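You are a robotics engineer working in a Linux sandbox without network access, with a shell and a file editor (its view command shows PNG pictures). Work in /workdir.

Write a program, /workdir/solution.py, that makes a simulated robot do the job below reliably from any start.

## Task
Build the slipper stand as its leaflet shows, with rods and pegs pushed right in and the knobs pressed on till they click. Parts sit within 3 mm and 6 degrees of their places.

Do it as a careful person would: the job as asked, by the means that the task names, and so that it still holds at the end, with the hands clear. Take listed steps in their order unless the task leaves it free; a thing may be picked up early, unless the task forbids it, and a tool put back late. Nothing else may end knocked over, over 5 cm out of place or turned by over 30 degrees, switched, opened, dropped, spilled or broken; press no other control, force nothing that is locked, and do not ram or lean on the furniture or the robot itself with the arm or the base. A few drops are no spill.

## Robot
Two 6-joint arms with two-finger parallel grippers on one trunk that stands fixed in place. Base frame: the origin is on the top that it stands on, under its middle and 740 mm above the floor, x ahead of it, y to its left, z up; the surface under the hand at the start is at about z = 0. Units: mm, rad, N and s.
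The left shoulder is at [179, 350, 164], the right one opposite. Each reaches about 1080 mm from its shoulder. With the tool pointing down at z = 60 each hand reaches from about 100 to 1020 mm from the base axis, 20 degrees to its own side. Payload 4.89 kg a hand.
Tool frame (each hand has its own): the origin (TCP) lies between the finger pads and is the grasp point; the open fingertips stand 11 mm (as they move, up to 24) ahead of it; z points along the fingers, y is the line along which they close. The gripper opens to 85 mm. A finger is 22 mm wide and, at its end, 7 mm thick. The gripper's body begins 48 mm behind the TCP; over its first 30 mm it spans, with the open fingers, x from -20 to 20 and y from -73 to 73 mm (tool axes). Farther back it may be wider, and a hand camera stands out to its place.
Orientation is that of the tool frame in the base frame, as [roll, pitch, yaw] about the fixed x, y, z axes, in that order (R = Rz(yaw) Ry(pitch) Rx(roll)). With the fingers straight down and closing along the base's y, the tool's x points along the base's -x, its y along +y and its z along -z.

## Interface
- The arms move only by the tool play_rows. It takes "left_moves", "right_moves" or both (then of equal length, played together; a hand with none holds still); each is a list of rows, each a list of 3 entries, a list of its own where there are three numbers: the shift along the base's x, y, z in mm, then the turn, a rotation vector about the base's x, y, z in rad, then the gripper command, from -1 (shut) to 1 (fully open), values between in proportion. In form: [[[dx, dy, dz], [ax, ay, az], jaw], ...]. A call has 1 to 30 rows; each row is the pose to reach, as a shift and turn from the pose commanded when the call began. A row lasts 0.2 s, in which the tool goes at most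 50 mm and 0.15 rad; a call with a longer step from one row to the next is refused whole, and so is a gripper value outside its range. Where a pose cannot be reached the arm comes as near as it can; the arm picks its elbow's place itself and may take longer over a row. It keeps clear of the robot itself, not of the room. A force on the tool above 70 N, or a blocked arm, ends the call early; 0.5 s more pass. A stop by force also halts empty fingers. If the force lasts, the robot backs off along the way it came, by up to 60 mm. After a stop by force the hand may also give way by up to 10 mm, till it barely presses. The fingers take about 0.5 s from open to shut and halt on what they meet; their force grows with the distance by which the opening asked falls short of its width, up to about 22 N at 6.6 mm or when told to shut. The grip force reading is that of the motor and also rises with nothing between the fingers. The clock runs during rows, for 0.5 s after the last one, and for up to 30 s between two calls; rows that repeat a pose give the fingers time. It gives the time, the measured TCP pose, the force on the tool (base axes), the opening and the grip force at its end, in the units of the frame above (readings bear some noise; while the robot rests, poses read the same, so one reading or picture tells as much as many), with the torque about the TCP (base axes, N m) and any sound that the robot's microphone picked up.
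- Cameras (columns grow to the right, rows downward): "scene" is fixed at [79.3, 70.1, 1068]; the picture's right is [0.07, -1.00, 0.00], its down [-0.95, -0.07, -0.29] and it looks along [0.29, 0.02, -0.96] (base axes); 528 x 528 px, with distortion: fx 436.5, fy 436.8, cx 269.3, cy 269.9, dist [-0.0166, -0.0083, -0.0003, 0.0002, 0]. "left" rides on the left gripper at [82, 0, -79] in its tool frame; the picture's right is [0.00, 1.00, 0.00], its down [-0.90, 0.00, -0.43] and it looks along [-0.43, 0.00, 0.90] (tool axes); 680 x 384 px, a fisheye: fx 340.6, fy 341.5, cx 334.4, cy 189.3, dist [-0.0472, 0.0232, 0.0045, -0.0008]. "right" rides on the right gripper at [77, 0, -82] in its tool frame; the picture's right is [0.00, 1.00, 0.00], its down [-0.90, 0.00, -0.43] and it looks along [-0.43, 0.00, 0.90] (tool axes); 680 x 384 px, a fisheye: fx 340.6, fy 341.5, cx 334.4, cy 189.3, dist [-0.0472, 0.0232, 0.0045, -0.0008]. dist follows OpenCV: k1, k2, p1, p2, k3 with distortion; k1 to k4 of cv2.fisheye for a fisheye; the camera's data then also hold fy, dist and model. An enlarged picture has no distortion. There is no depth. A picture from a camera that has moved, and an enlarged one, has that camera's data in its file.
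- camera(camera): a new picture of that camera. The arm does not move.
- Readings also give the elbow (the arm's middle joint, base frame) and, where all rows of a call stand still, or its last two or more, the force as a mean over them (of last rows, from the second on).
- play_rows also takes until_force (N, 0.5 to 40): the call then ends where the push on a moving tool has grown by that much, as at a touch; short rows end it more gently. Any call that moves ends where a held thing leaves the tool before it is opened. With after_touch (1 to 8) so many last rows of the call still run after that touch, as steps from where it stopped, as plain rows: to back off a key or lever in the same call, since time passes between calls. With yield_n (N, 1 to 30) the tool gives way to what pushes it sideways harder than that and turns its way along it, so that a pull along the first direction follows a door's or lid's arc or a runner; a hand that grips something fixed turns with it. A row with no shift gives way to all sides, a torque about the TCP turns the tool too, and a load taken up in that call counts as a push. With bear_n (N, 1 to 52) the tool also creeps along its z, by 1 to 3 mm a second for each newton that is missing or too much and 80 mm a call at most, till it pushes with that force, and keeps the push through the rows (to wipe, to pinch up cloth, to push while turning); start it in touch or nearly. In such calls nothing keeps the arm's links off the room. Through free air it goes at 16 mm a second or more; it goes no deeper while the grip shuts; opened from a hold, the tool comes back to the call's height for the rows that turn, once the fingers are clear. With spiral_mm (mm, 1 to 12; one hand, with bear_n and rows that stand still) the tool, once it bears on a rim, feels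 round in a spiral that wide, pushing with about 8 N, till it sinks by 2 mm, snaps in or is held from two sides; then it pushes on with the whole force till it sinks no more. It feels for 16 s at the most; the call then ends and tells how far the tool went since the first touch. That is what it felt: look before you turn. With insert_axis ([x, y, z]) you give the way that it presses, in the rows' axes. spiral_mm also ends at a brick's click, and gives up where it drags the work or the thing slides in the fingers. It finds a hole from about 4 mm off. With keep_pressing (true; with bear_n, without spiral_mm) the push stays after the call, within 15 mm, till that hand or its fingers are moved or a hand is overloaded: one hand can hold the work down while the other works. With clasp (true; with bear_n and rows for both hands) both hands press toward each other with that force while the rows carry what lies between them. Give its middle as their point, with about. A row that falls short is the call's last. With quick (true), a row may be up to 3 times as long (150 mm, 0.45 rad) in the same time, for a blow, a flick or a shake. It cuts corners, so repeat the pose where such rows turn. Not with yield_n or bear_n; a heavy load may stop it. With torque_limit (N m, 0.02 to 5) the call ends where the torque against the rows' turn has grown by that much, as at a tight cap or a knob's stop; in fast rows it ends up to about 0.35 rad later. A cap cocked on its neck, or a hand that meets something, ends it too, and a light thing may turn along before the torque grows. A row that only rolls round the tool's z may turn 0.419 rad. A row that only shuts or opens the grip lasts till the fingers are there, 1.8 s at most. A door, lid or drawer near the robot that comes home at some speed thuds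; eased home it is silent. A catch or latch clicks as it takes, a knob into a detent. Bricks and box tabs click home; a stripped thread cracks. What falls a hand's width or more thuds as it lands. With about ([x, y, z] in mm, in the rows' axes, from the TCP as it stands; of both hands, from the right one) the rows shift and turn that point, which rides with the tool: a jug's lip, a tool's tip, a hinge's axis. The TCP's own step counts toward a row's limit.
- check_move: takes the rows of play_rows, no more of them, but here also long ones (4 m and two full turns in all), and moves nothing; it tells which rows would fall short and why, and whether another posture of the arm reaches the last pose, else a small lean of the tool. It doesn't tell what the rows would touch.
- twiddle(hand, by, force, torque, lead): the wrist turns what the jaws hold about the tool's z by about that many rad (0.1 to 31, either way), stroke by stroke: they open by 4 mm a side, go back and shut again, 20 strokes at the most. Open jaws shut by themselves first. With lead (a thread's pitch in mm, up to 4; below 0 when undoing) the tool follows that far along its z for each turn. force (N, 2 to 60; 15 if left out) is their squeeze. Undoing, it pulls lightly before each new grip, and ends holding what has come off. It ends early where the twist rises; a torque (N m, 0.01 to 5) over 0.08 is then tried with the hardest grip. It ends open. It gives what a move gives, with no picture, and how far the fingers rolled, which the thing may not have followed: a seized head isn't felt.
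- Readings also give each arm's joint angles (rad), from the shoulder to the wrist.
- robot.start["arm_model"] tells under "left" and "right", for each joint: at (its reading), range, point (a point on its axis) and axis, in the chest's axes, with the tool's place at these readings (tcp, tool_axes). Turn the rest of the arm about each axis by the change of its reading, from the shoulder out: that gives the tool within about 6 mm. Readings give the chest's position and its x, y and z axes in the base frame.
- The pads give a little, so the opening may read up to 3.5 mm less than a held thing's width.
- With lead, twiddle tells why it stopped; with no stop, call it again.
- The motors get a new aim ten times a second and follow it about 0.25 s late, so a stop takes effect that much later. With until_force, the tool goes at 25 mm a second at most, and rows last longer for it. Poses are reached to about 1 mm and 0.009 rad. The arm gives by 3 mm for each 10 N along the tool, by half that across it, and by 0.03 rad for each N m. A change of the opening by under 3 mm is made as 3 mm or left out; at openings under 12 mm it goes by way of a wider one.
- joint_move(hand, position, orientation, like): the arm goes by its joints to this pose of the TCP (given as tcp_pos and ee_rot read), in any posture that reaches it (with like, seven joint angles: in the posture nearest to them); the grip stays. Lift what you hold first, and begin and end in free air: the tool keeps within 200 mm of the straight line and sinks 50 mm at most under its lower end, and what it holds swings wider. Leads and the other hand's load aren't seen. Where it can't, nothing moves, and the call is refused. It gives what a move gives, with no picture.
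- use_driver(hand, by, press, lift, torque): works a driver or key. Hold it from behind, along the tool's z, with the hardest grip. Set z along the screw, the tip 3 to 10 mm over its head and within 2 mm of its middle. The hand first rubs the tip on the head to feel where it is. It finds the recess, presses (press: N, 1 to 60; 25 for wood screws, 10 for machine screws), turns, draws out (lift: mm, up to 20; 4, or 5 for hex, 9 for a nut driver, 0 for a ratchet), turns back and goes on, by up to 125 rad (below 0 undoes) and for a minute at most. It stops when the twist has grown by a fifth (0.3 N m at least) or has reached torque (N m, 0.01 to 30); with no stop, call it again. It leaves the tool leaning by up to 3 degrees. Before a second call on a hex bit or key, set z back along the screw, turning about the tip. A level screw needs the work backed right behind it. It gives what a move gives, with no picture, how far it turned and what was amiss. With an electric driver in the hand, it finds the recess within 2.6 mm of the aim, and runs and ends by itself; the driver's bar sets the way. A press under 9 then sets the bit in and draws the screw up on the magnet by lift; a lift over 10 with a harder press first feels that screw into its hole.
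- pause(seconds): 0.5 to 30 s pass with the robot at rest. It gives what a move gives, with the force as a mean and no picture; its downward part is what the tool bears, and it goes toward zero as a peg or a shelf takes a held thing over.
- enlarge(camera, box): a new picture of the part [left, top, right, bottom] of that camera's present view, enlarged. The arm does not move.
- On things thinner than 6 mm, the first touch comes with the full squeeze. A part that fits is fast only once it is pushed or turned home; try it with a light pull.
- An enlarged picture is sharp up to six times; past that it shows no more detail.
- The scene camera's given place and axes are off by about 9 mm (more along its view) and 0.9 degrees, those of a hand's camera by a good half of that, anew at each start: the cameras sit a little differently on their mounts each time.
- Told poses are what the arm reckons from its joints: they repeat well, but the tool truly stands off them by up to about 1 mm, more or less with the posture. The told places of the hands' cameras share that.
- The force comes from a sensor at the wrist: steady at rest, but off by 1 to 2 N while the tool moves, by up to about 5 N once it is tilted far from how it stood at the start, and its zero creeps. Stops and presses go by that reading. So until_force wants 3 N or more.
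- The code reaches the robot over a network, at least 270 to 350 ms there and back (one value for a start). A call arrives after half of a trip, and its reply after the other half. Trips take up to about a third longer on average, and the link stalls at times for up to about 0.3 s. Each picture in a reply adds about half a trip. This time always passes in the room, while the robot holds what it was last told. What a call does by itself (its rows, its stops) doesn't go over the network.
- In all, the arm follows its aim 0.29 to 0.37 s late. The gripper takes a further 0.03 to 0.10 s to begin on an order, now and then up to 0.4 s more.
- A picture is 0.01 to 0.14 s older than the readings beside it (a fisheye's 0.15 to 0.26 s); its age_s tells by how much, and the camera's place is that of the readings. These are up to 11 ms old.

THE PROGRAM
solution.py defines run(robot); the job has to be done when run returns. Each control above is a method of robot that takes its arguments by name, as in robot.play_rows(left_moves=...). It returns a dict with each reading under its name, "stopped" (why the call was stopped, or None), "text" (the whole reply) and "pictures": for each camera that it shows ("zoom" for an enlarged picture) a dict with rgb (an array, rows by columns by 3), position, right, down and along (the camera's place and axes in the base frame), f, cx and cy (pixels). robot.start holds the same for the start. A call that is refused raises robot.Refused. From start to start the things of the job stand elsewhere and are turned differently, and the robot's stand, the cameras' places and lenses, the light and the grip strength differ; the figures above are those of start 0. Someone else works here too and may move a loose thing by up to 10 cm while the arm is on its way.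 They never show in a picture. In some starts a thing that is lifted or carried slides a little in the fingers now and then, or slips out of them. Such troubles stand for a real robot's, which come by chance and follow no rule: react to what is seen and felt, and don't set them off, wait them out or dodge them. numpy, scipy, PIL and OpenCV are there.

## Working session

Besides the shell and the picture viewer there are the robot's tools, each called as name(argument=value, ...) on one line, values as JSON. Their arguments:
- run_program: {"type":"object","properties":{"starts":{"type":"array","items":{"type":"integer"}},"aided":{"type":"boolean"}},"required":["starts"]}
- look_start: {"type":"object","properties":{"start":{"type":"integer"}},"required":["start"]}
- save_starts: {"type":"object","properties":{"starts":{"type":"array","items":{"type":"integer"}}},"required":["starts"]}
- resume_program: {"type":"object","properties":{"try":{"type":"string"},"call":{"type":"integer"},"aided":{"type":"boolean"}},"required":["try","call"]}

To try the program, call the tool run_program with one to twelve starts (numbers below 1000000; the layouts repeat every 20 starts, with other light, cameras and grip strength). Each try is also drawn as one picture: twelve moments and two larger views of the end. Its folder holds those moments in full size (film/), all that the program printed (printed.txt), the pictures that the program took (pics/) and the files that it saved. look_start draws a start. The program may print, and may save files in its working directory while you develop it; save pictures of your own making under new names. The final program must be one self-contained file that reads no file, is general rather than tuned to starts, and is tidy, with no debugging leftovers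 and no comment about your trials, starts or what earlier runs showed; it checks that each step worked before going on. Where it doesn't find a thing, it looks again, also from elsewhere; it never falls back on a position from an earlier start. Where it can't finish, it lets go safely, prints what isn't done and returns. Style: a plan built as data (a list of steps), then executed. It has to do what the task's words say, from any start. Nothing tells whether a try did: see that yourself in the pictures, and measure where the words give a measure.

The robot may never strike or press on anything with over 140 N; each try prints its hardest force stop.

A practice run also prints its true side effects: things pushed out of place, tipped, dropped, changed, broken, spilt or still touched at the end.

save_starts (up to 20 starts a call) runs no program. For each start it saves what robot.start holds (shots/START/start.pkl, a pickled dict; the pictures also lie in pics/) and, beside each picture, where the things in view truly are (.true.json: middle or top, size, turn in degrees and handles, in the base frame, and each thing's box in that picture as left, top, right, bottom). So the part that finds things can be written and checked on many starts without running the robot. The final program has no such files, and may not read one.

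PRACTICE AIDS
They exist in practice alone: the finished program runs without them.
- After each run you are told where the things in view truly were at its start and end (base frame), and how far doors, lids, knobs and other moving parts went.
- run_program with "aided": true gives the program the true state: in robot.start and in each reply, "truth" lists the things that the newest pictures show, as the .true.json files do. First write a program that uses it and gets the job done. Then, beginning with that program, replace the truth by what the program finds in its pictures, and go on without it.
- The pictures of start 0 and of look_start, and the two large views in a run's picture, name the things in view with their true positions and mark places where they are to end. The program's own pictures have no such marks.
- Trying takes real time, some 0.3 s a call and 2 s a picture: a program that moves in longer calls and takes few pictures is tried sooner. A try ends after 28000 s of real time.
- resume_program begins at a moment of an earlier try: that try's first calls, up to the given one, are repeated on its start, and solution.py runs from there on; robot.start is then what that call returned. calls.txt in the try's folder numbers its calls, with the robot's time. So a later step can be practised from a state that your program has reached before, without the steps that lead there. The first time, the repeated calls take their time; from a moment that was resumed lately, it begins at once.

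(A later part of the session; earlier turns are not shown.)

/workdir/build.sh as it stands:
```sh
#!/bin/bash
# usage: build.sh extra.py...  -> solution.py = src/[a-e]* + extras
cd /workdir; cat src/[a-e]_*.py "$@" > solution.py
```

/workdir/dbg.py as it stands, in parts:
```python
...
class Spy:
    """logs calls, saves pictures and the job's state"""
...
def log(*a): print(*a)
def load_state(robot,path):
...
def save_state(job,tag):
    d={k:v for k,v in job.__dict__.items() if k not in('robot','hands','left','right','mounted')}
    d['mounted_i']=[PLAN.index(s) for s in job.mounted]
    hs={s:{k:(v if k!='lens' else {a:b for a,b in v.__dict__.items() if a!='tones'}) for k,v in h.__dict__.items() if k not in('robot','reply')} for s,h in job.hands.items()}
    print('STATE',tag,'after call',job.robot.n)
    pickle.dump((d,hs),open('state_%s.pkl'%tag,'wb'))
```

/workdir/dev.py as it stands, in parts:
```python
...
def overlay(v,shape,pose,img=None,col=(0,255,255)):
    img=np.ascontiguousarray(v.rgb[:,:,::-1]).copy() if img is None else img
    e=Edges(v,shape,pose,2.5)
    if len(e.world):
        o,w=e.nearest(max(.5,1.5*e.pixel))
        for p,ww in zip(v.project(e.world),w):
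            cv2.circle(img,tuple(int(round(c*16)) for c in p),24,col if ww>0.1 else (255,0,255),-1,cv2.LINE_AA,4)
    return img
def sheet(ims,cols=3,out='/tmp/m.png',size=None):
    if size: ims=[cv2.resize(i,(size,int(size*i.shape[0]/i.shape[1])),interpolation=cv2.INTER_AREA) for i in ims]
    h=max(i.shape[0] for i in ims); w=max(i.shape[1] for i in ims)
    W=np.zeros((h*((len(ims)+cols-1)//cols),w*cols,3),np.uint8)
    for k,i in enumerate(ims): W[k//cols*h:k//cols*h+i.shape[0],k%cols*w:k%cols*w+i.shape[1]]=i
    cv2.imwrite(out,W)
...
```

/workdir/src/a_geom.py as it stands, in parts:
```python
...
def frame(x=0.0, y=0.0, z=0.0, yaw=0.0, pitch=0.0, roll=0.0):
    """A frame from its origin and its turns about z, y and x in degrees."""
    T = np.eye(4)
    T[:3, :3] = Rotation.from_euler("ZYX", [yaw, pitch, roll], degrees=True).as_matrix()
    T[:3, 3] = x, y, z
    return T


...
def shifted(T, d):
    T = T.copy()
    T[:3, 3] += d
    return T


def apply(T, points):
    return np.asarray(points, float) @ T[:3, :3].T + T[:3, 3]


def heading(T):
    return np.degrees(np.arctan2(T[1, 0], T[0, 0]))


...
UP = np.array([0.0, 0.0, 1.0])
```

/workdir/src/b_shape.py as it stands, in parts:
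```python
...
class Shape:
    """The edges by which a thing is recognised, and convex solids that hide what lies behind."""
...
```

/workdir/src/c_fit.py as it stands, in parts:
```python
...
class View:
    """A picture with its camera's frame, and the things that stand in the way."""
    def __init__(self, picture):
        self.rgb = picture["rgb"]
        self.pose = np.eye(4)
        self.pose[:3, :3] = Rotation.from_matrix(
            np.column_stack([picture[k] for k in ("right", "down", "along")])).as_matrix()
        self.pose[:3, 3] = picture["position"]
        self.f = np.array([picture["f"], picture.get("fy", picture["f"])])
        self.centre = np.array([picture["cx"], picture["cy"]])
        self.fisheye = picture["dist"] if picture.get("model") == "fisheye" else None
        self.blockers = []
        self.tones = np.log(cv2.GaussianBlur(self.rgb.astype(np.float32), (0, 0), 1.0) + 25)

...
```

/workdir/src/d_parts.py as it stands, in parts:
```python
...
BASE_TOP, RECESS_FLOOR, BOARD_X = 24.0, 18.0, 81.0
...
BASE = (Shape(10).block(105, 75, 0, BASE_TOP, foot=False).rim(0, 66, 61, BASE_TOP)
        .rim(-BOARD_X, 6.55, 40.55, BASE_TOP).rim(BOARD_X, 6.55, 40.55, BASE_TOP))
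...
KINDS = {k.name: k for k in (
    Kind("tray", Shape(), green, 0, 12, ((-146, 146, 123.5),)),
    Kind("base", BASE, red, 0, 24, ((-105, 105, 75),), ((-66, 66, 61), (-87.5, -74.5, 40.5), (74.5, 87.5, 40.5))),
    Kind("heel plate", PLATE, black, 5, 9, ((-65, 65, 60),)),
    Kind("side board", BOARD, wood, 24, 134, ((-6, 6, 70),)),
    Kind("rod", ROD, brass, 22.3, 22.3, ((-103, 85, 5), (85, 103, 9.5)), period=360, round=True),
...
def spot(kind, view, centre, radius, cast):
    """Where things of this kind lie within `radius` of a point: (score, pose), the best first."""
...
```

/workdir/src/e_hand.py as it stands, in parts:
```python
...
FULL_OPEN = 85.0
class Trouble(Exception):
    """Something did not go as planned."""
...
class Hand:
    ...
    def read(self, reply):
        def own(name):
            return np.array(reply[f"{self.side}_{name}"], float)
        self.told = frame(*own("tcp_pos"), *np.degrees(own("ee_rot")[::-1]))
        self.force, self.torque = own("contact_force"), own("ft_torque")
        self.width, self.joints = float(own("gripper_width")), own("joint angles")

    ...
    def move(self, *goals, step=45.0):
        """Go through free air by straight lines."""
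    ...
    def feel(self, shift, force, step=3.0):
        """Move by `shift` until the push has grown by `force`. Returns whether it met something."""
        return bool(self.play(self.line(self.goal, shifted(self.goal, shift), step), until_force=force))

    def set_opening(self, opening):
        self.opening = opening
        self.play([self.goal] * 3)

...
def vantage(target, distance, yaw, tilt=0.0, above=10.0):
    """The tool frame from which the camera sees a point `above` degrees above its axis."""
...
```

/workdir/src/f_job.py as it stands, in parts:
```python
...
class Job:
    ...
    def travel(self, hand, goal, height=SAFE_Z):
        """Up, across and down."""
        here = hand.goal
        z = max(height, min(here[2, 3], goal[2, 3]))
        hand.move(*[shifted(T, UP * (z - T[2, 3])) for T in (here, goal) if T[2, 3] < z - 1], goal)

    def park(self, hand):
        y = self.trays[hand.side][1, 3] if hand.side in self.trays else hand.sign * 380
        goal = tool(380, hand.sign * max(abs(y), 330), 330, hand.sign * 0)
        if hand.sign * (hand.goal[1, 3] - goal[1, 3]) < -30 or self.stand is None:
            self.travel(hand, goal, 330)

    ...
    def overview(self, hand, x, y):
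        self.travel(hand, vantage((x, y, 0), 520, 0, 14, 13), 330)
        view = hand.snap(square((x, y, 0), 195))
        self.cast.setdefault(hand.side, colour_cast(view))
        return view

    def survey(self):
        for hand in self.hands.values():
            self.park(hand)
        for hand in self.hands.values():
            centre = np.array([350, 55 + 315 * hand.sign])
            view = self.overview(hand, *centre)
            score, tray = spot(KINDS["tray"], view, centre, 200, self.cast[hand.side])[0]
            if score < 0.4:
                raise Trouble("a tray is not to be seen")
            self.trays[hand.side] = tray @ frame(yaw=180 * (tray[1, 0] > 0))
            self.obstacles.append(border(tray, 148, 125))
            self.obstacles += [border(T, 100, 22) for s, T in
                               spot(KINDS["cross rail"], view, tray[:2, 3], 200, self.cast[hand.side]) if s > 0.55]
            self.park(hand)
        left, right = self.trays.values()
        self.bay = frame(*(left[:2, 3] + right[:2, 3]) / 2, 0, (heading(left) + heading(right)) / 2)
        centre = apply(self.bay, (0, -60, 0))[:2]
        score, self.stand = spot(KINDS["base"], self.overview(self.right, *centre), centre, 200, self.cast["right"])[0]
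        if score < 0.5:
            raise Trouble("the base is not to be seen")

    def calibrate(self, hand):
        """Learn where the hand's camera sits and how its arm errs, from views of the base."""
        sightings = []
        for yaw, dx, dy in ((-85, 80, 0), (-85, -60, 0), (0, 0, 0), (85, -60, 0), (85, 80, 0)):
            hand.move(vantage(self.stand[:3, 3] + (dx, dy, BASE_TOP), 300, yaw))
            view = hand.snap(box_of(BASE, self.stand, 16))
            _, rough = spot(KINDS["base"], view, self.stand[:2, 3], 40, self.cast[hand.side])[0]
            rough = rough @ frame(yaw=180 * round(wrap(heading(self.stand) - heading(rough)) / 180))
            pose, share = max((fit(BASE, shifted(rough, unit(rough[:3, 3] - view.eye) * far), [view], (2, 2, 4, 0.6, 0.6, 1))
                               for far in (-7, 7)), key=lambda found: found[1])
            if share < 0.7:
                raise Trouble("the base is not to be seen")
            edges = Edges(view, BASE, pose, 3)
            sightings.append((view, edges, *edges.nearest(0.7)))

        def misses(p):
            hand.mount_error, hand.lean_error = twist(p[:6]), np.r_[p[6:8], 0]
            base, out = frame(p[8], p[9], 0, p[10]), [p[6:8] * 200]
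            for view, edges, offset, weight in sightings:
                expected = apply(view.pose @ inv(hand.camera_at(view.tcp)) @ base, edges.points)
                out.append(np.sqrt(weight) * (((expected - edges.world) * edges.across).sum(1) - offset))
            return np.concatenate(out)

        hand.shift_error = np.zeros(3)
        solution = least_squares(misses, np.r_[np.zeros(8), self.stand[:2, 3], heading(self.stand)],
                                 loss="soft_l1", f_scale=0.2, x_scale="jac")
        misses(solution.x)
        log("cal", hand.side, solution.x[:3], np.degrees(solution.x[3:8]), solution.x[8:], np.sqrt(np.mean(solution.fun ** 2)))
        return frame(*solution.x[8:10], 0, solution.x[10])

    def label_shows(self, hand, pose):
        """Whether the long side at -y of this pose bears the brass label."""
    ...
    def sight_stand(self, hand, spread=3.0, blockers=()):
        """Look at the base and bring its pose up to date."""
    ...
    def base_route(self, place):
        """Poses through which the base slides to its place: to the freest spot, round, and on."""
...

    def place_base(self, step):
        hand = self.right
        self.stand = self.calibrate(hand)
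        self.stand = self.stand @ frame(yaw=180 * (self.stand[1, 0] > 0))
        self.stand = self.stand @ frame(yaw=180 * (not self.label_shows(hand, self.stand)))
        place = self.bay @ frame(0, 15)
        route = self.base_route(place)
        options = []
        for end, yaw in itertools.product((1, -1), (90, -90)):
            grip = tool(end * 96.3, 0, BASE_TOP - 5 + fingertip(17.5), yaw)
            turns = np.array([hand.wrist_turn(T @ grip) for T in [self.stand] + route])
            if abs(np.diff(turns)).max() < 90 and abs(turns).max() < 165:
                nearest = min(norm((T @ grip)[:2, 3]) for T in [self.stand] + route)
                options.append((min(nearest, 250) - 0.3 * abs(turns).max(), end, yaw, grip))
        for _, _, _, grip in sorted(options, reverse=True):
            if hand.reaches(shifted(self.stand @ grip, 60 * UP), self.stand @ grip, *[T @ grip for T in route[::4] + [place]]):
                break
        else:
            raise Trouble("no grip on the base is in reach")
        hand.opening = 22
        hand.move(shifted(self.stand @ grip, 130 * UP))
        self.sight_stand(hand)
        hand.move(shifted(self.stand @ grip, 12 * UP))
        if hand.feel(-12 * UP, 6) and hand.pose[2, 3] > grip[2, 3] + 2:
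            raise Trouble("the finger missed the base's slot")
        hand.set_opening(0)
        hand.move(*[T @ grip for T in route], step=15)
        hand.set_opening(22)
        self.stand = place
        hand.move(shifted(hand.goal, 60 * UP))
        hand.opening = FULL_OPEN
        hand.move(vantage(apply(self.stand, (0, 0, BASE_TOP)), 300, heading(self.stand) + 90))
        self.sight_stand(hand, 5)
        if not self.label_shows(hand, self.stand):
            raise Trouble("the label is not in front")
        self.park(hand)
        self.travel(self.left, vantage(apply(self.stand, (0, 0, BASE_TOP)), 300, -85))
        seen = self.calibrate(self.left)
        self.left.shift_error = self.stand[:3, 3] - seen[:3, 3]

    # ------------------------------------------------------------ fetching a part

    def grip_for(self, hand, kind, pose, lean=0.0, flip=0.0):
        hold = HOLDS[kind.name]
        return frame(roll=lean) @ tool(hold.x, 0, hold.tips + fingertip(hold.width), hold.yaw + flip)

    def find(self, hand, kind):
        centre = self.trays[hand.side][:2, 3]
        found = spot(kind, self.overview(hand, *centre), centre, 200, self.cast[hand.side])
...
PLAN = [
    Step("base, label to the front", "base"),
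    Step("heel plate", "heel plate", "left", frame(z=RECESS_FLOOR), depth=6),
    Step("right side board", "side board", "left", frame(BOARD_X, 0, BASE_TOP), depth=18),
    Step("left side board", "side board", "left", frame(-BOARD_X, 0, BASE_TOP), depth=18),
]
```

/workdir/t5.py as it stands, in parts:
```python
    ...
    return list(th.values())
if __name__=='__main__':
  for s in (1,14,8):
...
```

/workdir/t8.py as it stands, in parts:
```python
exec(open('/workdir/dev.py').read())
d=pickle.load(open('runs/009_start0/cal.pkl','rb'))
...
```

View /workdir/runs/010_start0/film.png

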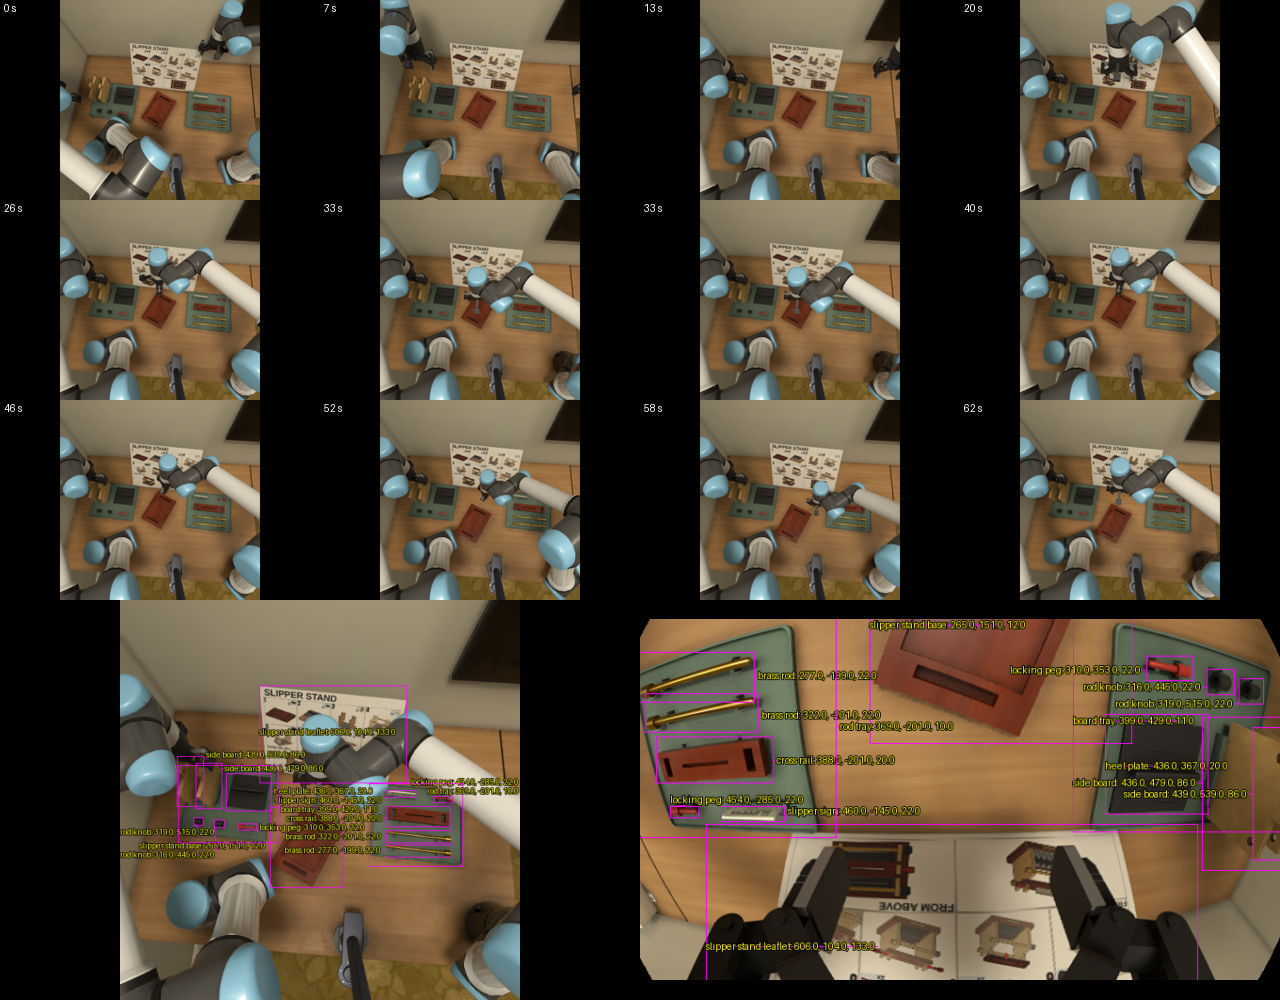

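```bash
cd /workdir; python - <<'EOF'
s=open('src/f_job.py').read()
a=s.index('        centre = apply(self.bay, (0, -60, 0))[:2]'); b=s.index('    def calibrate')
s=s[:a]+'''
    def find_base(self):
        """Look for the base between the trays, and then farther round."""
        for x, y in ((0, -60), (0, -170), (-130, -120), (130, -120), (0, 20)):
            centre = apply(self.bay, (x, y, 0))[:2]
            score, pose = spot(KINDS["base"], self.overview(self.right, *centre), centre, 200, self.cast["right"])[0]
            if score > 0.5:
                return pose
        raise Trouble("the base is not to be seen")

'''+s[b:]
a=s.index('    def place_base'); b=s.index('        options = []')
s=s[:a]+'''    def place_base(self, step):
        if self.bay is None:
            self.survey()
        self.stand = self.find_base()
        self.stand = self.calibrate(self.right)
        self.stand = self.stand @ frame(yaw=180 * (self.stand[1, 0] > 0))
        self.stand = self.stand @ frame(yaw=180 * (not self.label_shows(self.right, self.stand)))
        self.slide_base(self.right, self.bay @ frame(0, 15))
        if not self.label_shows(self.right, self.stand):
            raise Trouble("the label is not in front")
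        self.park(self.right)
        self.travel(self.left, vantage(apply(self.stand, (0, 0, BASE_TOP)), 300, -85))
        seen = self.calibrate(self.left)
        self.left.shift_error = self.stand[:3, 3] - seen[:3, 3]

    def slide_base(self, hand, place):
        """Pinch the wall between a slot and the base's end, and slide the base to its place."""
        route = self.base_route(place)
'''+s[b:]
a=s.index('        hand.opening = 22'); b=s.index('    # ------------------------------------------------------------ fetching')
s=s[:a]+'''        hand.opening = 22
        for height in (130, 14):
            hand.move(shifted(self.stand @ grip, height * UP))
            self.sight_stand(hand)
        hand.move(shifted(self.stand @ grip, 10 * UP))
        if hand.feel(-10 * UP, 6) and hand.pose[2, 3] > grip[2, 3] + 2:
            raise Trouble("the finger missed the base's slot")
        hand.set_opening(0)
        if abs(hand.width - 16.5) > 4:
            raise Trouble("the base is not between the fingers")
        hand.move(*[T @ grip for T in route], step=15)
        hand.set_opening(22)
        self.stand = place
        hand.move(shifted(hand.goal, 60 * UP))
        hand.opening = FULL_OPEN
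        hand.move(vantage(apply(self.stand, (0, 0, BASE_TOP)), 300, heading(self.stand) + 90))
        self.sight_stand(hand, 8)

'''+s[b:]
open('src/f_job.py','w').write(s)
EOF
cat > x2.py <<'EOF'
def run(robot):
    import traceback
    job=Job(Spy(robot)) if not RESUME else load_state(Spy(robot),RESUME)
    try:
        for i,step in enumerate(PLAN):
            if i<FIRST or i>LAST: continue
            for attempt in range(TRIES):
                print('=== step',i,step.title)
                try:
                    (job.place_base if step.kind=='base' else job.mount)(step)
                    break
                except Trouble as e:
                    print('TROUBLE',e)
                    h=job.hands[step.side]
                    h.set_opening(max(h.width+8,22)); h.move(shifted(h.goal,80*UP)); h.opening=85
            else: return
            save_state(job,str(i))
    except Exception: print(traceback.format_exc()[-900:])
    print('.'*1500)
EOF
cat > mk.sh <<'EOF'
#!/bin/bash
# mk.sh first last tries [resume-run-folder]
cd /workdir
R=None; [ -n "$4" ] && R="'/workdir/runs/$4/state_$(($1-1)).pkl'"
echo "FIRST,LAST,TRIES,RESUME=$1,$2,$3,$R" > /tmp/cfg.py
./build.sh src/[f-z]_*.py dbg.py /tmp/cfg.py ${X:-x2.py}
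EOF
chmod +x mk.sh; ./mk.sh 0 3 2
```

```text
(no output)
```

run_program(starts=[0])

```text
start 0: the program ran to its end; ended at 252 s after 151 calls; force stops 0; side effects: none; picture: runs/011_start0/film.png
truly, at the start (base frame, mm): slipper stand base middle [355.0, 124.0, 12.0], turned -25.0 degrees; heel plate middle [436.0, 367.0, 20.0], turned -93.0 degrees; cross rail middle [388.0, -201.0, 20.0], turned -93.0 degrees; slipper sign middle [460.0, -145.0, 22.0], turned -93.0 degrees; side board middle [439.0, 539.0, 86.0], turned -93.0 degrees; brass rod middle [277.0, -199.0, 22.0], turned -3.0 degrees; locking peg middle [310.0, 353.0, 22.0], turned 178.0 degrees; side board middle [436.0, 479.0, 86.0], turned -93.0 degrees; brass rod middle [322.0, -201.0, 22.0], turned -3.0 degrees; locking peg middle [454.0, -285.0, 22.0], turned -174.0 degrees; rod knob middle [319.0, 515.0, 22.0], turned -2.0 degrees; rod knob middle [316.0, 445.0, 22.0], turned -2.0 degrees; slipper stand leaflet middle [606.0, 104.0, 133.0], turned -93.0 degrees; board tray middle [399.0, 429.0, 11.0], turned -93.0 degrees; rod tray middle [369.0, -201.0, 10.0], turned -93.0 degrees
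truly, at the end (base frame, mm): slipper stand base middle [370.0, 109.0, 12.0], turned -83.0 degrees; heel plate middle [370.0, 111.0, 36.0], turned -83.0 degrees; cross rail middle [388.0, -201.0, 20.0], turned -93.0 degrees; slipper sign middle [460.0, -145.0, 22.0], turned -93.0 degrees; side board middle [360.0, 189.0, 88.0], turned -83.0 degrees; brass rod middle [277.0, -199.0, 22.0], turned -3.0 degrees; locking peg middle [311.0, 353.0, 22.0], turned 177.0 degrees; side board middle [380.0, 28.0, 88.0], turned -83.0 degrees; brass rod middle [322.0, -201.0, 22.0], turned -3.0 degrees; locking peg middle [454.0, -285.0, 22.0], turned -174.0 degrees; rod knob middle [319.0, 515.0, 22.0], turned -2.0 degrees; rod knob middle [316.0, 445.0, 22.0], turned -2.0 degrees; slipper stand leaflet middle [606.0, 104.0, 133.0], turned -93.0 degrees; board tray middle [399.0, 429.0, 11.0], turned -93.0 degrees; rod tray middle [369.0, -201.0, 10.0], turned -93.0 degrees
1, -0.12, 0.04] w 25.8 21.7 
   fit059 BOARD (359.7 191.8 47.6|y-83.2 p0.0 r-0.2) share 0.84 d [ 0.05 -0.   -0.06] [ 0.01 -0.07  0.02]
load (-0.2 0.1 137.5|y0.1 p-0.1 r-179.8)
   fit060 BASE (369.2 110.9 -0.1|y-83.2 p-0.0 r-0.0) share 0.71 d [-0.2   0.09 -0.09] [-0.   -0.   -0.07]
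   #146 l n1  [360.1, 192.0, 184.0] F [-0.5, 0.4, -1.6] M [-0.09, -0.06, 0.04] w 25.8 21.6 
part (-80.5 -1.0 46.5|y-0.0 p-0.0 r-0.2)
   #147 l n9 {'until_force': 6} [360.9, 191.6, 177.0] F [-0.8, -0.2, 1.5] M [-0.13, -0.1, 0.01] w 25.8 21.7 stopped in row 5 (left hand): TOUCH
part (-79.8 0.1 39.5|y-0.0 p-0.2 r-0.0)
   #148 l n3  [360.9, 191.6, 177.0] F [-0.4, 0.2, 0.6] M [-0.05, -0.06, 0.02] w 50.5 0.0 
   #149 l n2  [360.6, 192.7, 236.6] F [-0.4, 0.8, -0.9] M [-0.13, -0.06, 0.02] w 50.5 0.1 
   fit061 BASE (368.8 110.5 0.2|y-83.1 p0.0 r0.0) share 0.94 d [ 0.33 -0.38  0.23] [0.  0.  0.1]
   fit062 BOARD (359.1 190.7 24.5|y-82.9 p0.8 r0.0) share 0.68 d [0.22 0.04 0.52] [0.01 0.8  0.13]
STATE 3 after call 151
............................................................................................................................................................................................................................................................................................................................................................................................................................................................................................................................................................................................................................................................................................................................................................................................................................................................................................................................................................................................................................................................................................................................................................................................................................................................................................................................................................................................................................................................................................................................................................
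```

```bash
cd /workdir; sed -n '/TROUBLE/,$p' runs/011_start0/printed.txt | grep -v 'fit0[12]. BASE' | cut -c1-170 | tail -n +12 | head -90
```

```text
   #48 r n11  [298.6, 91.2, 215.9] F [0.6, -0.5, -0.7] M [0.07, 0.08, 0.01] w 84.7 0.1 
label 0.43775988
pivot [366.01 110.52] 27.25 -15.475396380562529
   #51 r n3  [389.5, 12.3, 172.5] F [0.1, 0.1, 0.1] M [-0.04, 0.0, 0.01] w 21.7 0.0 
   #53 r n3  [388.7, 12.8, 57.2] F [0.6, -0.3, 0.4] M [0.04, 0.06, 0.0] w 21.7 0.1 
   #55 r n1  [389.2, 12.0, 52.6] F [0.0, 0.0, 0.5] M [-0.02, -0.01, 0.01] w 21.7 0.0 
   #56 r n4 {'until_force': 6} [389.2, 11.9, 42.9] F [0.3, -0.4, 0.2] M [0.04, 0.03, 0.0] w 21.7 0.1 
   #57 r n3  [389.1, 12.4, 43.0] F [-0.1, 2.1, 0.4] M [0.09, 0.16, 0.02] w 17.5 21.2 
   #58 r n6  [383.1, 13.1, 41.9] F [-6.4, 1.1, -0.4] M [0.09, -0.09, 0.67] w 20.9 21.8 
   #59 r n3  [383.4, 13.0, 41.9] F [-0.4, 0.1, 0.7] M [-0.02, -0.04, -0.01] w 22.4 0.1 
   #60 r n2  [385.6, 12.9, 102.4] F [0.1, -0.1, -0.3] M [-0.01, 0.01, -0.01] w 22.4 0.1 
   #61 r n4  [387.8, 109.3, 231.8] F [0.2, -0.7, -0.5] M [0.08, 0.02, -0.01] w 84.7 0.0 
   #63 r n4  [298.5, 99.7, 215.6] F [0.8, -0.3, -0.6] M [0.04, 0.11, 0.0] w 84.7 0.0 
label 0.43792105
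   #65 r n13  [379.4, -330.0, 329.9] F [0.1, -0.2, 0.1] M [0.0, 0.0, 0.0] w 84.7 0.1 
   #66 l n12  [368.7, 111.6, 232.5] F [-0.4, 0.4, 0.3] M [-0.06, -0.06, 0.02] w 85.1 0.0 
   #67 l n2  [449.8, 111.3, 232.1] F [-0.3, 0.3, -0.3] M [-0.05, -0.03, 0.03] w 85.1 0.2 
   #69 l n4  [309.7, 111.9, 232.0] F [-0.6, 0.1, -0.3] M [-0.02, -0.09, 0.02] w 85.1 0.0 
   #71 l n11  [366.5, 108.6, 232.5] F [-0.9, 0.7, 0.1] M [-0.12, -0.13, 0.04] w 85.1 0.0 
   fit030 BASE (358.5 107.5 -11.2|y-83.8 p-0.2 r-0.5) share 1.00 d [ -0.33   4.51 -18.05] [-0.52 -0.16  0.18]
   fit031 BASE (358.6 107.5 -11.3|y-83.8 p-0.2 r-0.5) share 1.00 d [-0.75  1.46 -4.42] [-0.49 -0.17  0.18]
   #73 l n11  [309.4, 105.5, 232.0] F [-0.5, 0.2, -0.2] M [-0.04, -0.05, 0.01] w 85.1 0.1 
   fit032 BASE (370.3 98.2 -11.0|y-83.8 p-0.3 r-0.1) share 1.00 d [ -2.63   4.37 -17.71] [-0.06 -0.34  0.16]
   fit033 BASE (370.3 98.2 -11.1|y-83.8 p-0.3 r-0.0) share 1.00 d [ 0.14  1.27 -4.44] [-0.01 -0.3   0.16]
   #75 l n4  [449.3, 104.9, 232.3] F [-0.3, 0.0, -0.5] M [-0.01, -0.04, 0.03] w 85.1 0.1 
   fit034 BASE (370.4 99.7 -10.9|y-83.8 p-0.4 r0.2) share 0.95 d [ -5.27  -6.12 -17.53] [ 0.18 -0.45  0.17]
   fit035 BASE (370.4 99.8 -11.0|y-83.8 p-0.3 r0.1) share 0.92 d [-1.92 -3.64 -4.37] [ 0.12 -0.35  0.18]
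cal left [-0.18 12.77 -5.79] [-0.29  0.51 -0.45  0.   -0.24] [370.18 109.72 -83.16] 0.11277555466995531
STATE 0 after call 76
=== step 1 heel plate
   #77 l n16  [455.3, 428.4, 422.7] F [-0.5, -0.6, -0.8] M [0.07, -0.05, -0.01] w 85.1 0.1 
found heel plate [(0.71, '(437.0 368.0 5.0|y86.7 p0.0 r0.0)')]
   #80 l n13  [437.3, 368.4, 168.5] F [-0.1, 0.8, 0.4] M [-0.12, 0.01, 0.04] w 39.9 0.1 
   fit036 PLATE (435.7 366.6 6.6|y-92.7 p-0.0 r0.0) share 0.93 d [ 1.42 -1.18  1.58] [ 0.01 -0.    0.53]
   #82 l n2  [436.2, 367.0, 84.7] F [-0.1, 0.4, -0.1] M [-0.07, 0.0, 0.04] w 39.9 0.1 
   fit037 PLATE (435.7 366.7 7.0|y-92.8 p-0.2 r-0.1) share 0.93 d [-0.02 -0.07  0.4 ] [-0.06 -0.21 -0.05]
   #84 l n1  [436.1, 367.2, 68.5] F [-0.5, 0.2, -0.1] M [-0.04, -0.06, 0.01] w 39.9 0.1 
   #85 l n6 {'until_force': 5} [436.2, 367.3, 39.8] F [-0.7, 0.0, 0.1] M [-0.04, -0.09, 0.02] w 39.9 0.0 
   #86 l n3  [436.0, 367.2, 40.1] F [-1.0, 0.4, 0.7] M [-0.03, -0.1, 0.0] w 9.9 21.6 
width 9.9 force [-1.   0.4  0.7]
   #87 l n3  [436.1, 367.2, 70.1] F [-0.1, 0.2, -1.2] M [-0.03, 0.0, 0.02] w 9.9 21.4 
width 9.9 force [-0.2  0.1 -1.3] [-0.03 -0.02  0.04]
   fit038 PLATE (435.6 367.0 36.6|y-93.2 p-0.2 r-0.1) share 0.91 d [ 0.22 -0.6   0.09] [-0.11 -0.28 -0.43]
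load (-0.3 0.3 33.0|y0.4 p0.3 r-180.0)
   #90 l n13  [370.0, 108.5, 97.5] F [-0.2, 0.1, -1.6] M [-0.04, -0.03, 0.04] w 9.9 22.4 
   fit039 PLATE (370.1 107.8 63.8|y-82.7 p0.0 r-0.2) share 1.00 d [ 0.73 -0.15 -0.18] [-0.03 -0.03  0.15]
load (0.4 0.5 33.2|y0.3 p0.3 r-180.0)
   fit040 BASE (369.1 108.7 0.1|y-83.0 p-0.0 r0.0) share 0.96 d [-0.09 -0.58  0.12] [ 0.   -0.   -0.07]
   #93 l n1  [370.2, 109.7, 63.5] F [-0.3, -0.4, -0.8] M [0.02, -0.06, 0.04] w 9.9 21.6 
   fit041 PLATE (370.2 107.8 30.5|y-82.7 p0.5 r-0.2) share 0.94 d [1.53 0.3  0.36] [0.04 0.5  0.02]
load (2.0 0.2 32.8|y0.2 p-0.2 r-179.9)
   fit042 BASE (368.8 109.1 0.3|y-83.1 p-0.0 r-0.0) share 0.94 d [-0.45 -0.18  0.27] [-0.   -0.   -0.09]
   #96 l n1  [369.3, 111.8, 61.0] F [0.4, -0.3, -1.1] M [0.02, 0.05, 0.03] w 9.9 21.9 
part (0.5 -0.1 28.2|y-0.2 p-0.1 r-0.1)
   #97 l n5 {'until_force': 6} [369.5, 111.2, 55.8] F [-0.3, -0.6, 1.8] M [0.23, -0.1, 0.04] w 9.9 21.5 stopped in row 5 (left hand): TOUCH
part (0.8 0.0 23.0|y-0.1 p0.4 r-0.0)
   #98 l n3  [369.5, 111.3, 55.8] F [-0.7, 0.1, -0.3] M [-0.03, -0.08, 0.04] w 40.3 0.0 
   #99 l n2  [369.2, 111.9, 115.6] F [-0.4, -0.1, -0.6] M [-0.02, -0.03, 0.01] w 40.3 0.0 
   fit043 BASE (368.9 109.0 0.2|y-83.1 p0.0 r0.0) share 0.90 d [0.1  0.06 0.23] [ 0.    0.   -0.01]
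   fit044 PLATE (369.0 112.1 22.5|y-83.1 p2.1 r0.1) share 0.91 d [-3.    0.49  4.49] [0.1  2.07 0.01]
STATE 1 after call 101
=== step 2 right side board
   #102 l n19  [455.3, 428.9, 422.3] F [-1.0, -0.3, -0.7] M [0.05, -0.12, 0.0] w 40.3 0.1 
found side board [(0.8, '(441.5 537.5 24.0|y88.4 p0.0 r0.0)'), (0.8, '(437.0 480.5 24.0|y86.4 p0.0 r0.0)'), (0.52, '(501.5 413.0 24.0|y178.8 p0.0 r0.0)'), (0.44, '(351.5 
   #105 l n13  [437.9, 480.9, 291.0] F [-0.1, -0.1, -0.1] M [0.0, -0.02, 0.03] w 50.5 0.0 
   fit045 BOARD (436.3 478.6 23.2|y-92.8 p-0.1 r0.1) share 0.82 d [ 1.95 -0.55 -0.78] [ 0.14 -0.06  0.76]
   #107 l n2  [436.4, 479.4, 205.4] F [-0.8, 0.3, -0.3] M [-0.05, -0.11, 0.03] w 50.5 0.1 
   fit046 BOARD (436.4 478.6 22.8|y-92.8 p-0.1 r0.2) share 0.78 d [-0.02  0.09 -0.39] [ 0.11 -0.01 -0.  ]
   #109 l n1  [437.0, 479.1, 188.4] F [-1.0, 0.5, -0.2] M [-0.1, -0.12, 0.03] w 50.5 0.1 
   #110 l n6 {'until_force': 5} [436.5, 479.4, 160.2] F [-0.7, 0.4, -0.4] M [-0.09, -0.09, 0.04] w 50.5 0.2 
   #111 l n3  [436.6, 479.4, 160.2] F [-0.2, 0.8, -0.2] M [-0.12, -0.03, 0.05] w 25.8 21.7 
width 25.8 force [-0.2  0.8 -0.2]
   #112 l n4  [437.0, 479.5, 200.3] F [-0.4, 0.8, -1.9] M [-0.12, -0.04, 0.03] w 25.8 22.1 
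width 25.8 force [-0.7  0.7 -1.9] [-0.12 -0.08  0.03]
   fit047 BOARD (436.9 478.9 62.8|y-92.7 p0.0 r0.2) share 0.84 d [ 0.59 -0.53  0.11] [ 0.23 -0.06  0.11]
load (0.1 -0.0 137.3|y0.0 p-0.0 r-179.7)
   #115 l n13  [379.5, 29.4, 219.3] F [-0.8, 0.4, -1.2] M [-0.07, -0.11, 0.04] w 25.8 22.2 
   fit048 BOARD (378.2 28.9 75.3|y-83.0 p0.1 r-0.3) share 0.82 d [-0.14 -0.14 -6.28] [-0.05  0.17  0.02]
load (-0.1 0.1 143.5|y-0.0 p-0.2 r-179.7)
   fit049 BASE (369.6 109.2 -0.1|y-83.2 p-0.0 r0.0) share 0.91 d [-0.06  0.68 -0.07] [ 0.   -0.   -0.15]
   #118 l n1  [380.3, 30.3, 191.8] F [-0.6, -0.1, -1.2] M [-0.01, -0.09, 0.04] w 25.8 21.6 
   fit050 BOARD (379.0 29.4 47.0|y-83.1 p-0.1 r-0.4) share 0.85 d [ 0.13 -0.3  -0.75] [-0.12 -0.25 -0.11]
load (0.1 0.4 144.3|y0.1 p0.0 r-179.9)
   fit051 BASE (369.6 109.3 -0.1|y-83.3 p-0.0 r0.0) share 0.93 d [-0.11  0.05 -0.06] [ 0.   -0.   -0.02]
   #121 l n1  [380.3, 29.1, 190.2] F [-0.9, 0.2, -1.8] M [-0.05, -0.12, 0.04] w 25.8 21.2 
part (82.3 -1.0 45.9|y0.2 p-0.2 r-0.3)
   #122 l n9 {'until_force': 6} [380.5, 29.1, 169.4] F [-1.0, 0.4, 0.7] M [-0.02, -0.22, 0.03] w 25.8 21.6 stopped in row 9 (left hand): TOUCH
part (82.3 -0.3 25.1|y0.2 p-0.2 r-0.1)
   #123 l n3  [380.5, 29.1, 169.4] F [-0.7, 0.5, -0.2] M [-0.08, -0.1, 0.02] w 50.5 0.1 
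   #124 l n2  [380.6, 29.3, 229.2] F [-0.6, 0.2, -0.2] M [-0.04, -0.08, 0.01] w 50.5 0.1 
```

```bash
cd /workdir; cat > v.py <<'EOF'
exec(open('/workdir/dev.py').read())
def load_fit(run,n):
    d=pickle.load(open(glob.glob(f'/workdir/runs/{run}*/fit{int(n):03d}.pkl')[0],'rb'))
    vs=[]
    for x in d['views']:
        v=View.__new__(View); v.rgb=cv2.imdecode(x['jpg'],1); v.pose=x['pose']; v.f=x['f']; v.centre=x['centre']; v.fisheye=None
        v.blockers=[]
        for sol,T in x['blockers']:
            s=Shape(); s.solids=sol; v.blockers.append((s,T))
        v.tones=np.log(cv2.GaussianBlur(v.rgb.astype(np.float32),(0,0),1.0)+25); vs.append(v)
    d['views']=vs; return d
def bright(im,g=0.6): return (255*(im/255.)**g).astype(np.uint8)
if __name__=='__main__':
    ims=[]
    for a in sys.argv[3:]:
        raw=a.endswith('r'); a=a.rstrip('r'); n,_,k=a.partition('.')
        d=load_fit(sys.argv[1],n); v=d['views'][int(k or -1)]
        im=bright(np.ascontiguousarray(v.rgb[:,:,::-1]),0.7)
        if not raw: im=overlay(v,globals()[d['name']] if d['name'] in globals() else BASE,d['pose'],im)
        cv2.putText(im,a,(5,25),0,0.8,(0,255,0),2); ims.append(im)
    size=int(sys.argv[2]); sheet(ims,min(len(ims),1400//size),size=size)
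EOF
python v.py 011 460 37 39 41 44 48 50; sed -n '/^=== step 3/,$p' runs/011_start0/printed.txt | grep -E 'load|part|fit.*BOARD' | cut -c1-150;  grep -A16 -m1 'w 22.0' runs/011_start0/printed.txt | cut -c1-150
```

```text
   fit054 BOARD (439.3 538.8 23.0|y-92.8 p-0.0 r0.2) share 0.79 d [ 0.25 -0.69 -1.03] [ 0.2  -0.01 -1.24]
   fit055 BOARD (439.3 538.8 22.9|y-92.8 p-0.0 r0.2) share 0.73 d [-0.01  0.02 -0.11] [ 0.05 -0.02  0.02]
   fit056 BOARD (439.7 538.8 62.5|y-92.7 p0.0 r0.2) share 0.86 d [ 0.75 -0.54  0.24] [0.22 0.   0.12]
load (-0.3 0.0 137.5|y0.1 p-0.2 r-179.7)
   fit057 BOARD (359.4 190.0 82.2|y-83.2 p0.1 r-0.5) share 0.82 d [ 0.   -0.04  0.03] [-0.09  0.01 -0.02]
load (-0.3 0.0 137.5|y0.1 p-0.2 r-179.8)
   fit059 BOARD (359.7 191.8 47.6|y-83.2 p0.0 r-0.2) share 0.84 d [ 0.05 -0.   -0.06] [ 0.01 -0.07  0.02]
load (-0.2 0.1 137.5|y0.1 p-0.1 r-179.8)
part (-80.5 -1.0 46.5|y-0.0 p-0.0 r-0.2)
part (-79.8 0.1 39.5|y-0.0 p-0.2 r-0.0)
   fit062 BOARD (359.1 190.7 24.5|y-82.9 p0.8 r0.0) share 0.68 d [0.22 0.04 0.52] [0.01 0.8  0.13]
   #24 r n3  [442.6, 81.5, 172.8] F [-0.5, 0.4, -0.5] M [-0.08, -0.09, -0.01] w 22.0 0.1 
   fit011 BASE (355.4 123.2 0.4|y-25.5 p0.0 r0.0) share 0.97 d [-0.18  0.18  0.43] [ 0.01  0.   -0.06]
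   #26 r n3  [441.8, 81.7, 56.7] F [0.0, -0.4, 0.1] M [0.04, -0.01, 0.01] w 22.0 0.1 
   fit012 BASE (355.3 122.5 0.3|y-25.7 p0.0 r0.0) share 0.91 d [ 0.26 -0.62  0.28] [ 0.01  0.   -0.21]
   #28 r n1  [441.9, 81.1, 53.1] F [0.1, -0.1, 0.0] M [-0.02, 0.03, 0.02] w 22.0 0.0 
   #29 r n4 {'until_force': 6} [442.3, 81.0, 42.6] F [0.0, -0.4, 0.0] M [0.04, 0.0, 0.02] w 22.0 0.2 
   #30 r n3  [441.7, 81.1, 42.8] F [-2.4, 0.9, 0.2] M [0.12, 0.01, 0.1] w 17.5 21.4 
   #31 r n17  [382.6, 12.5, 41.7] F [-4.9, 1.1, -0.2] M [0.08, 0.24, 1.06] w 25.1 21.8 
   #32 r n3  [382.9, 12.5, 41.7] F [0.0, 0.0, 2.6] M [0.13, -0.21, 0.58] w 24.7 22.3 
   #33 r n2  [385.6, 12.8, 102.8] F [0.0, -0.5, -0.7] M [0.05, -0.02, -0.01] w 22.0 0.1 stopped in row 2 (right hand): the held thing left the tool; t
TROUBLE the right hand was stopped: stopped in row 2 (right hand): the held thing left the tool; the commanded pose is now the measured one
   #34 r n3  [385.6, 12.9, 102.9] F [0.1, -0.3, -0.8] M [0.02, 0.0, -0.02] w 30.0 0.0 
   #35 r n2  [386.0, 13.2, 182.9] F [-0.1, -0.4, -0.9] M [0.02, -0.02, 0.0] w 30.0 0.0 
=== step 0 base, label to the front
   #36 r n8  [384.8, 112.6, 423.1] F [-0.3, -0.7, 0.2] M [0.09, -0.08, -0.01] w 84.7 0.0 
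   #38 r n13  [448.2, 110.4, 232.4] F [-0.4, -0.2, 0.1] M [0.0, -0.07, 0.01] w 84.7 0.1 
   fit013 BASE (369.3 106.7 0.6|y102.3 p-0.1 r-0.0) share 0.86 d [-1.98  0.82 -5.98] [-0.05 -0.08 -0.7 ]
```

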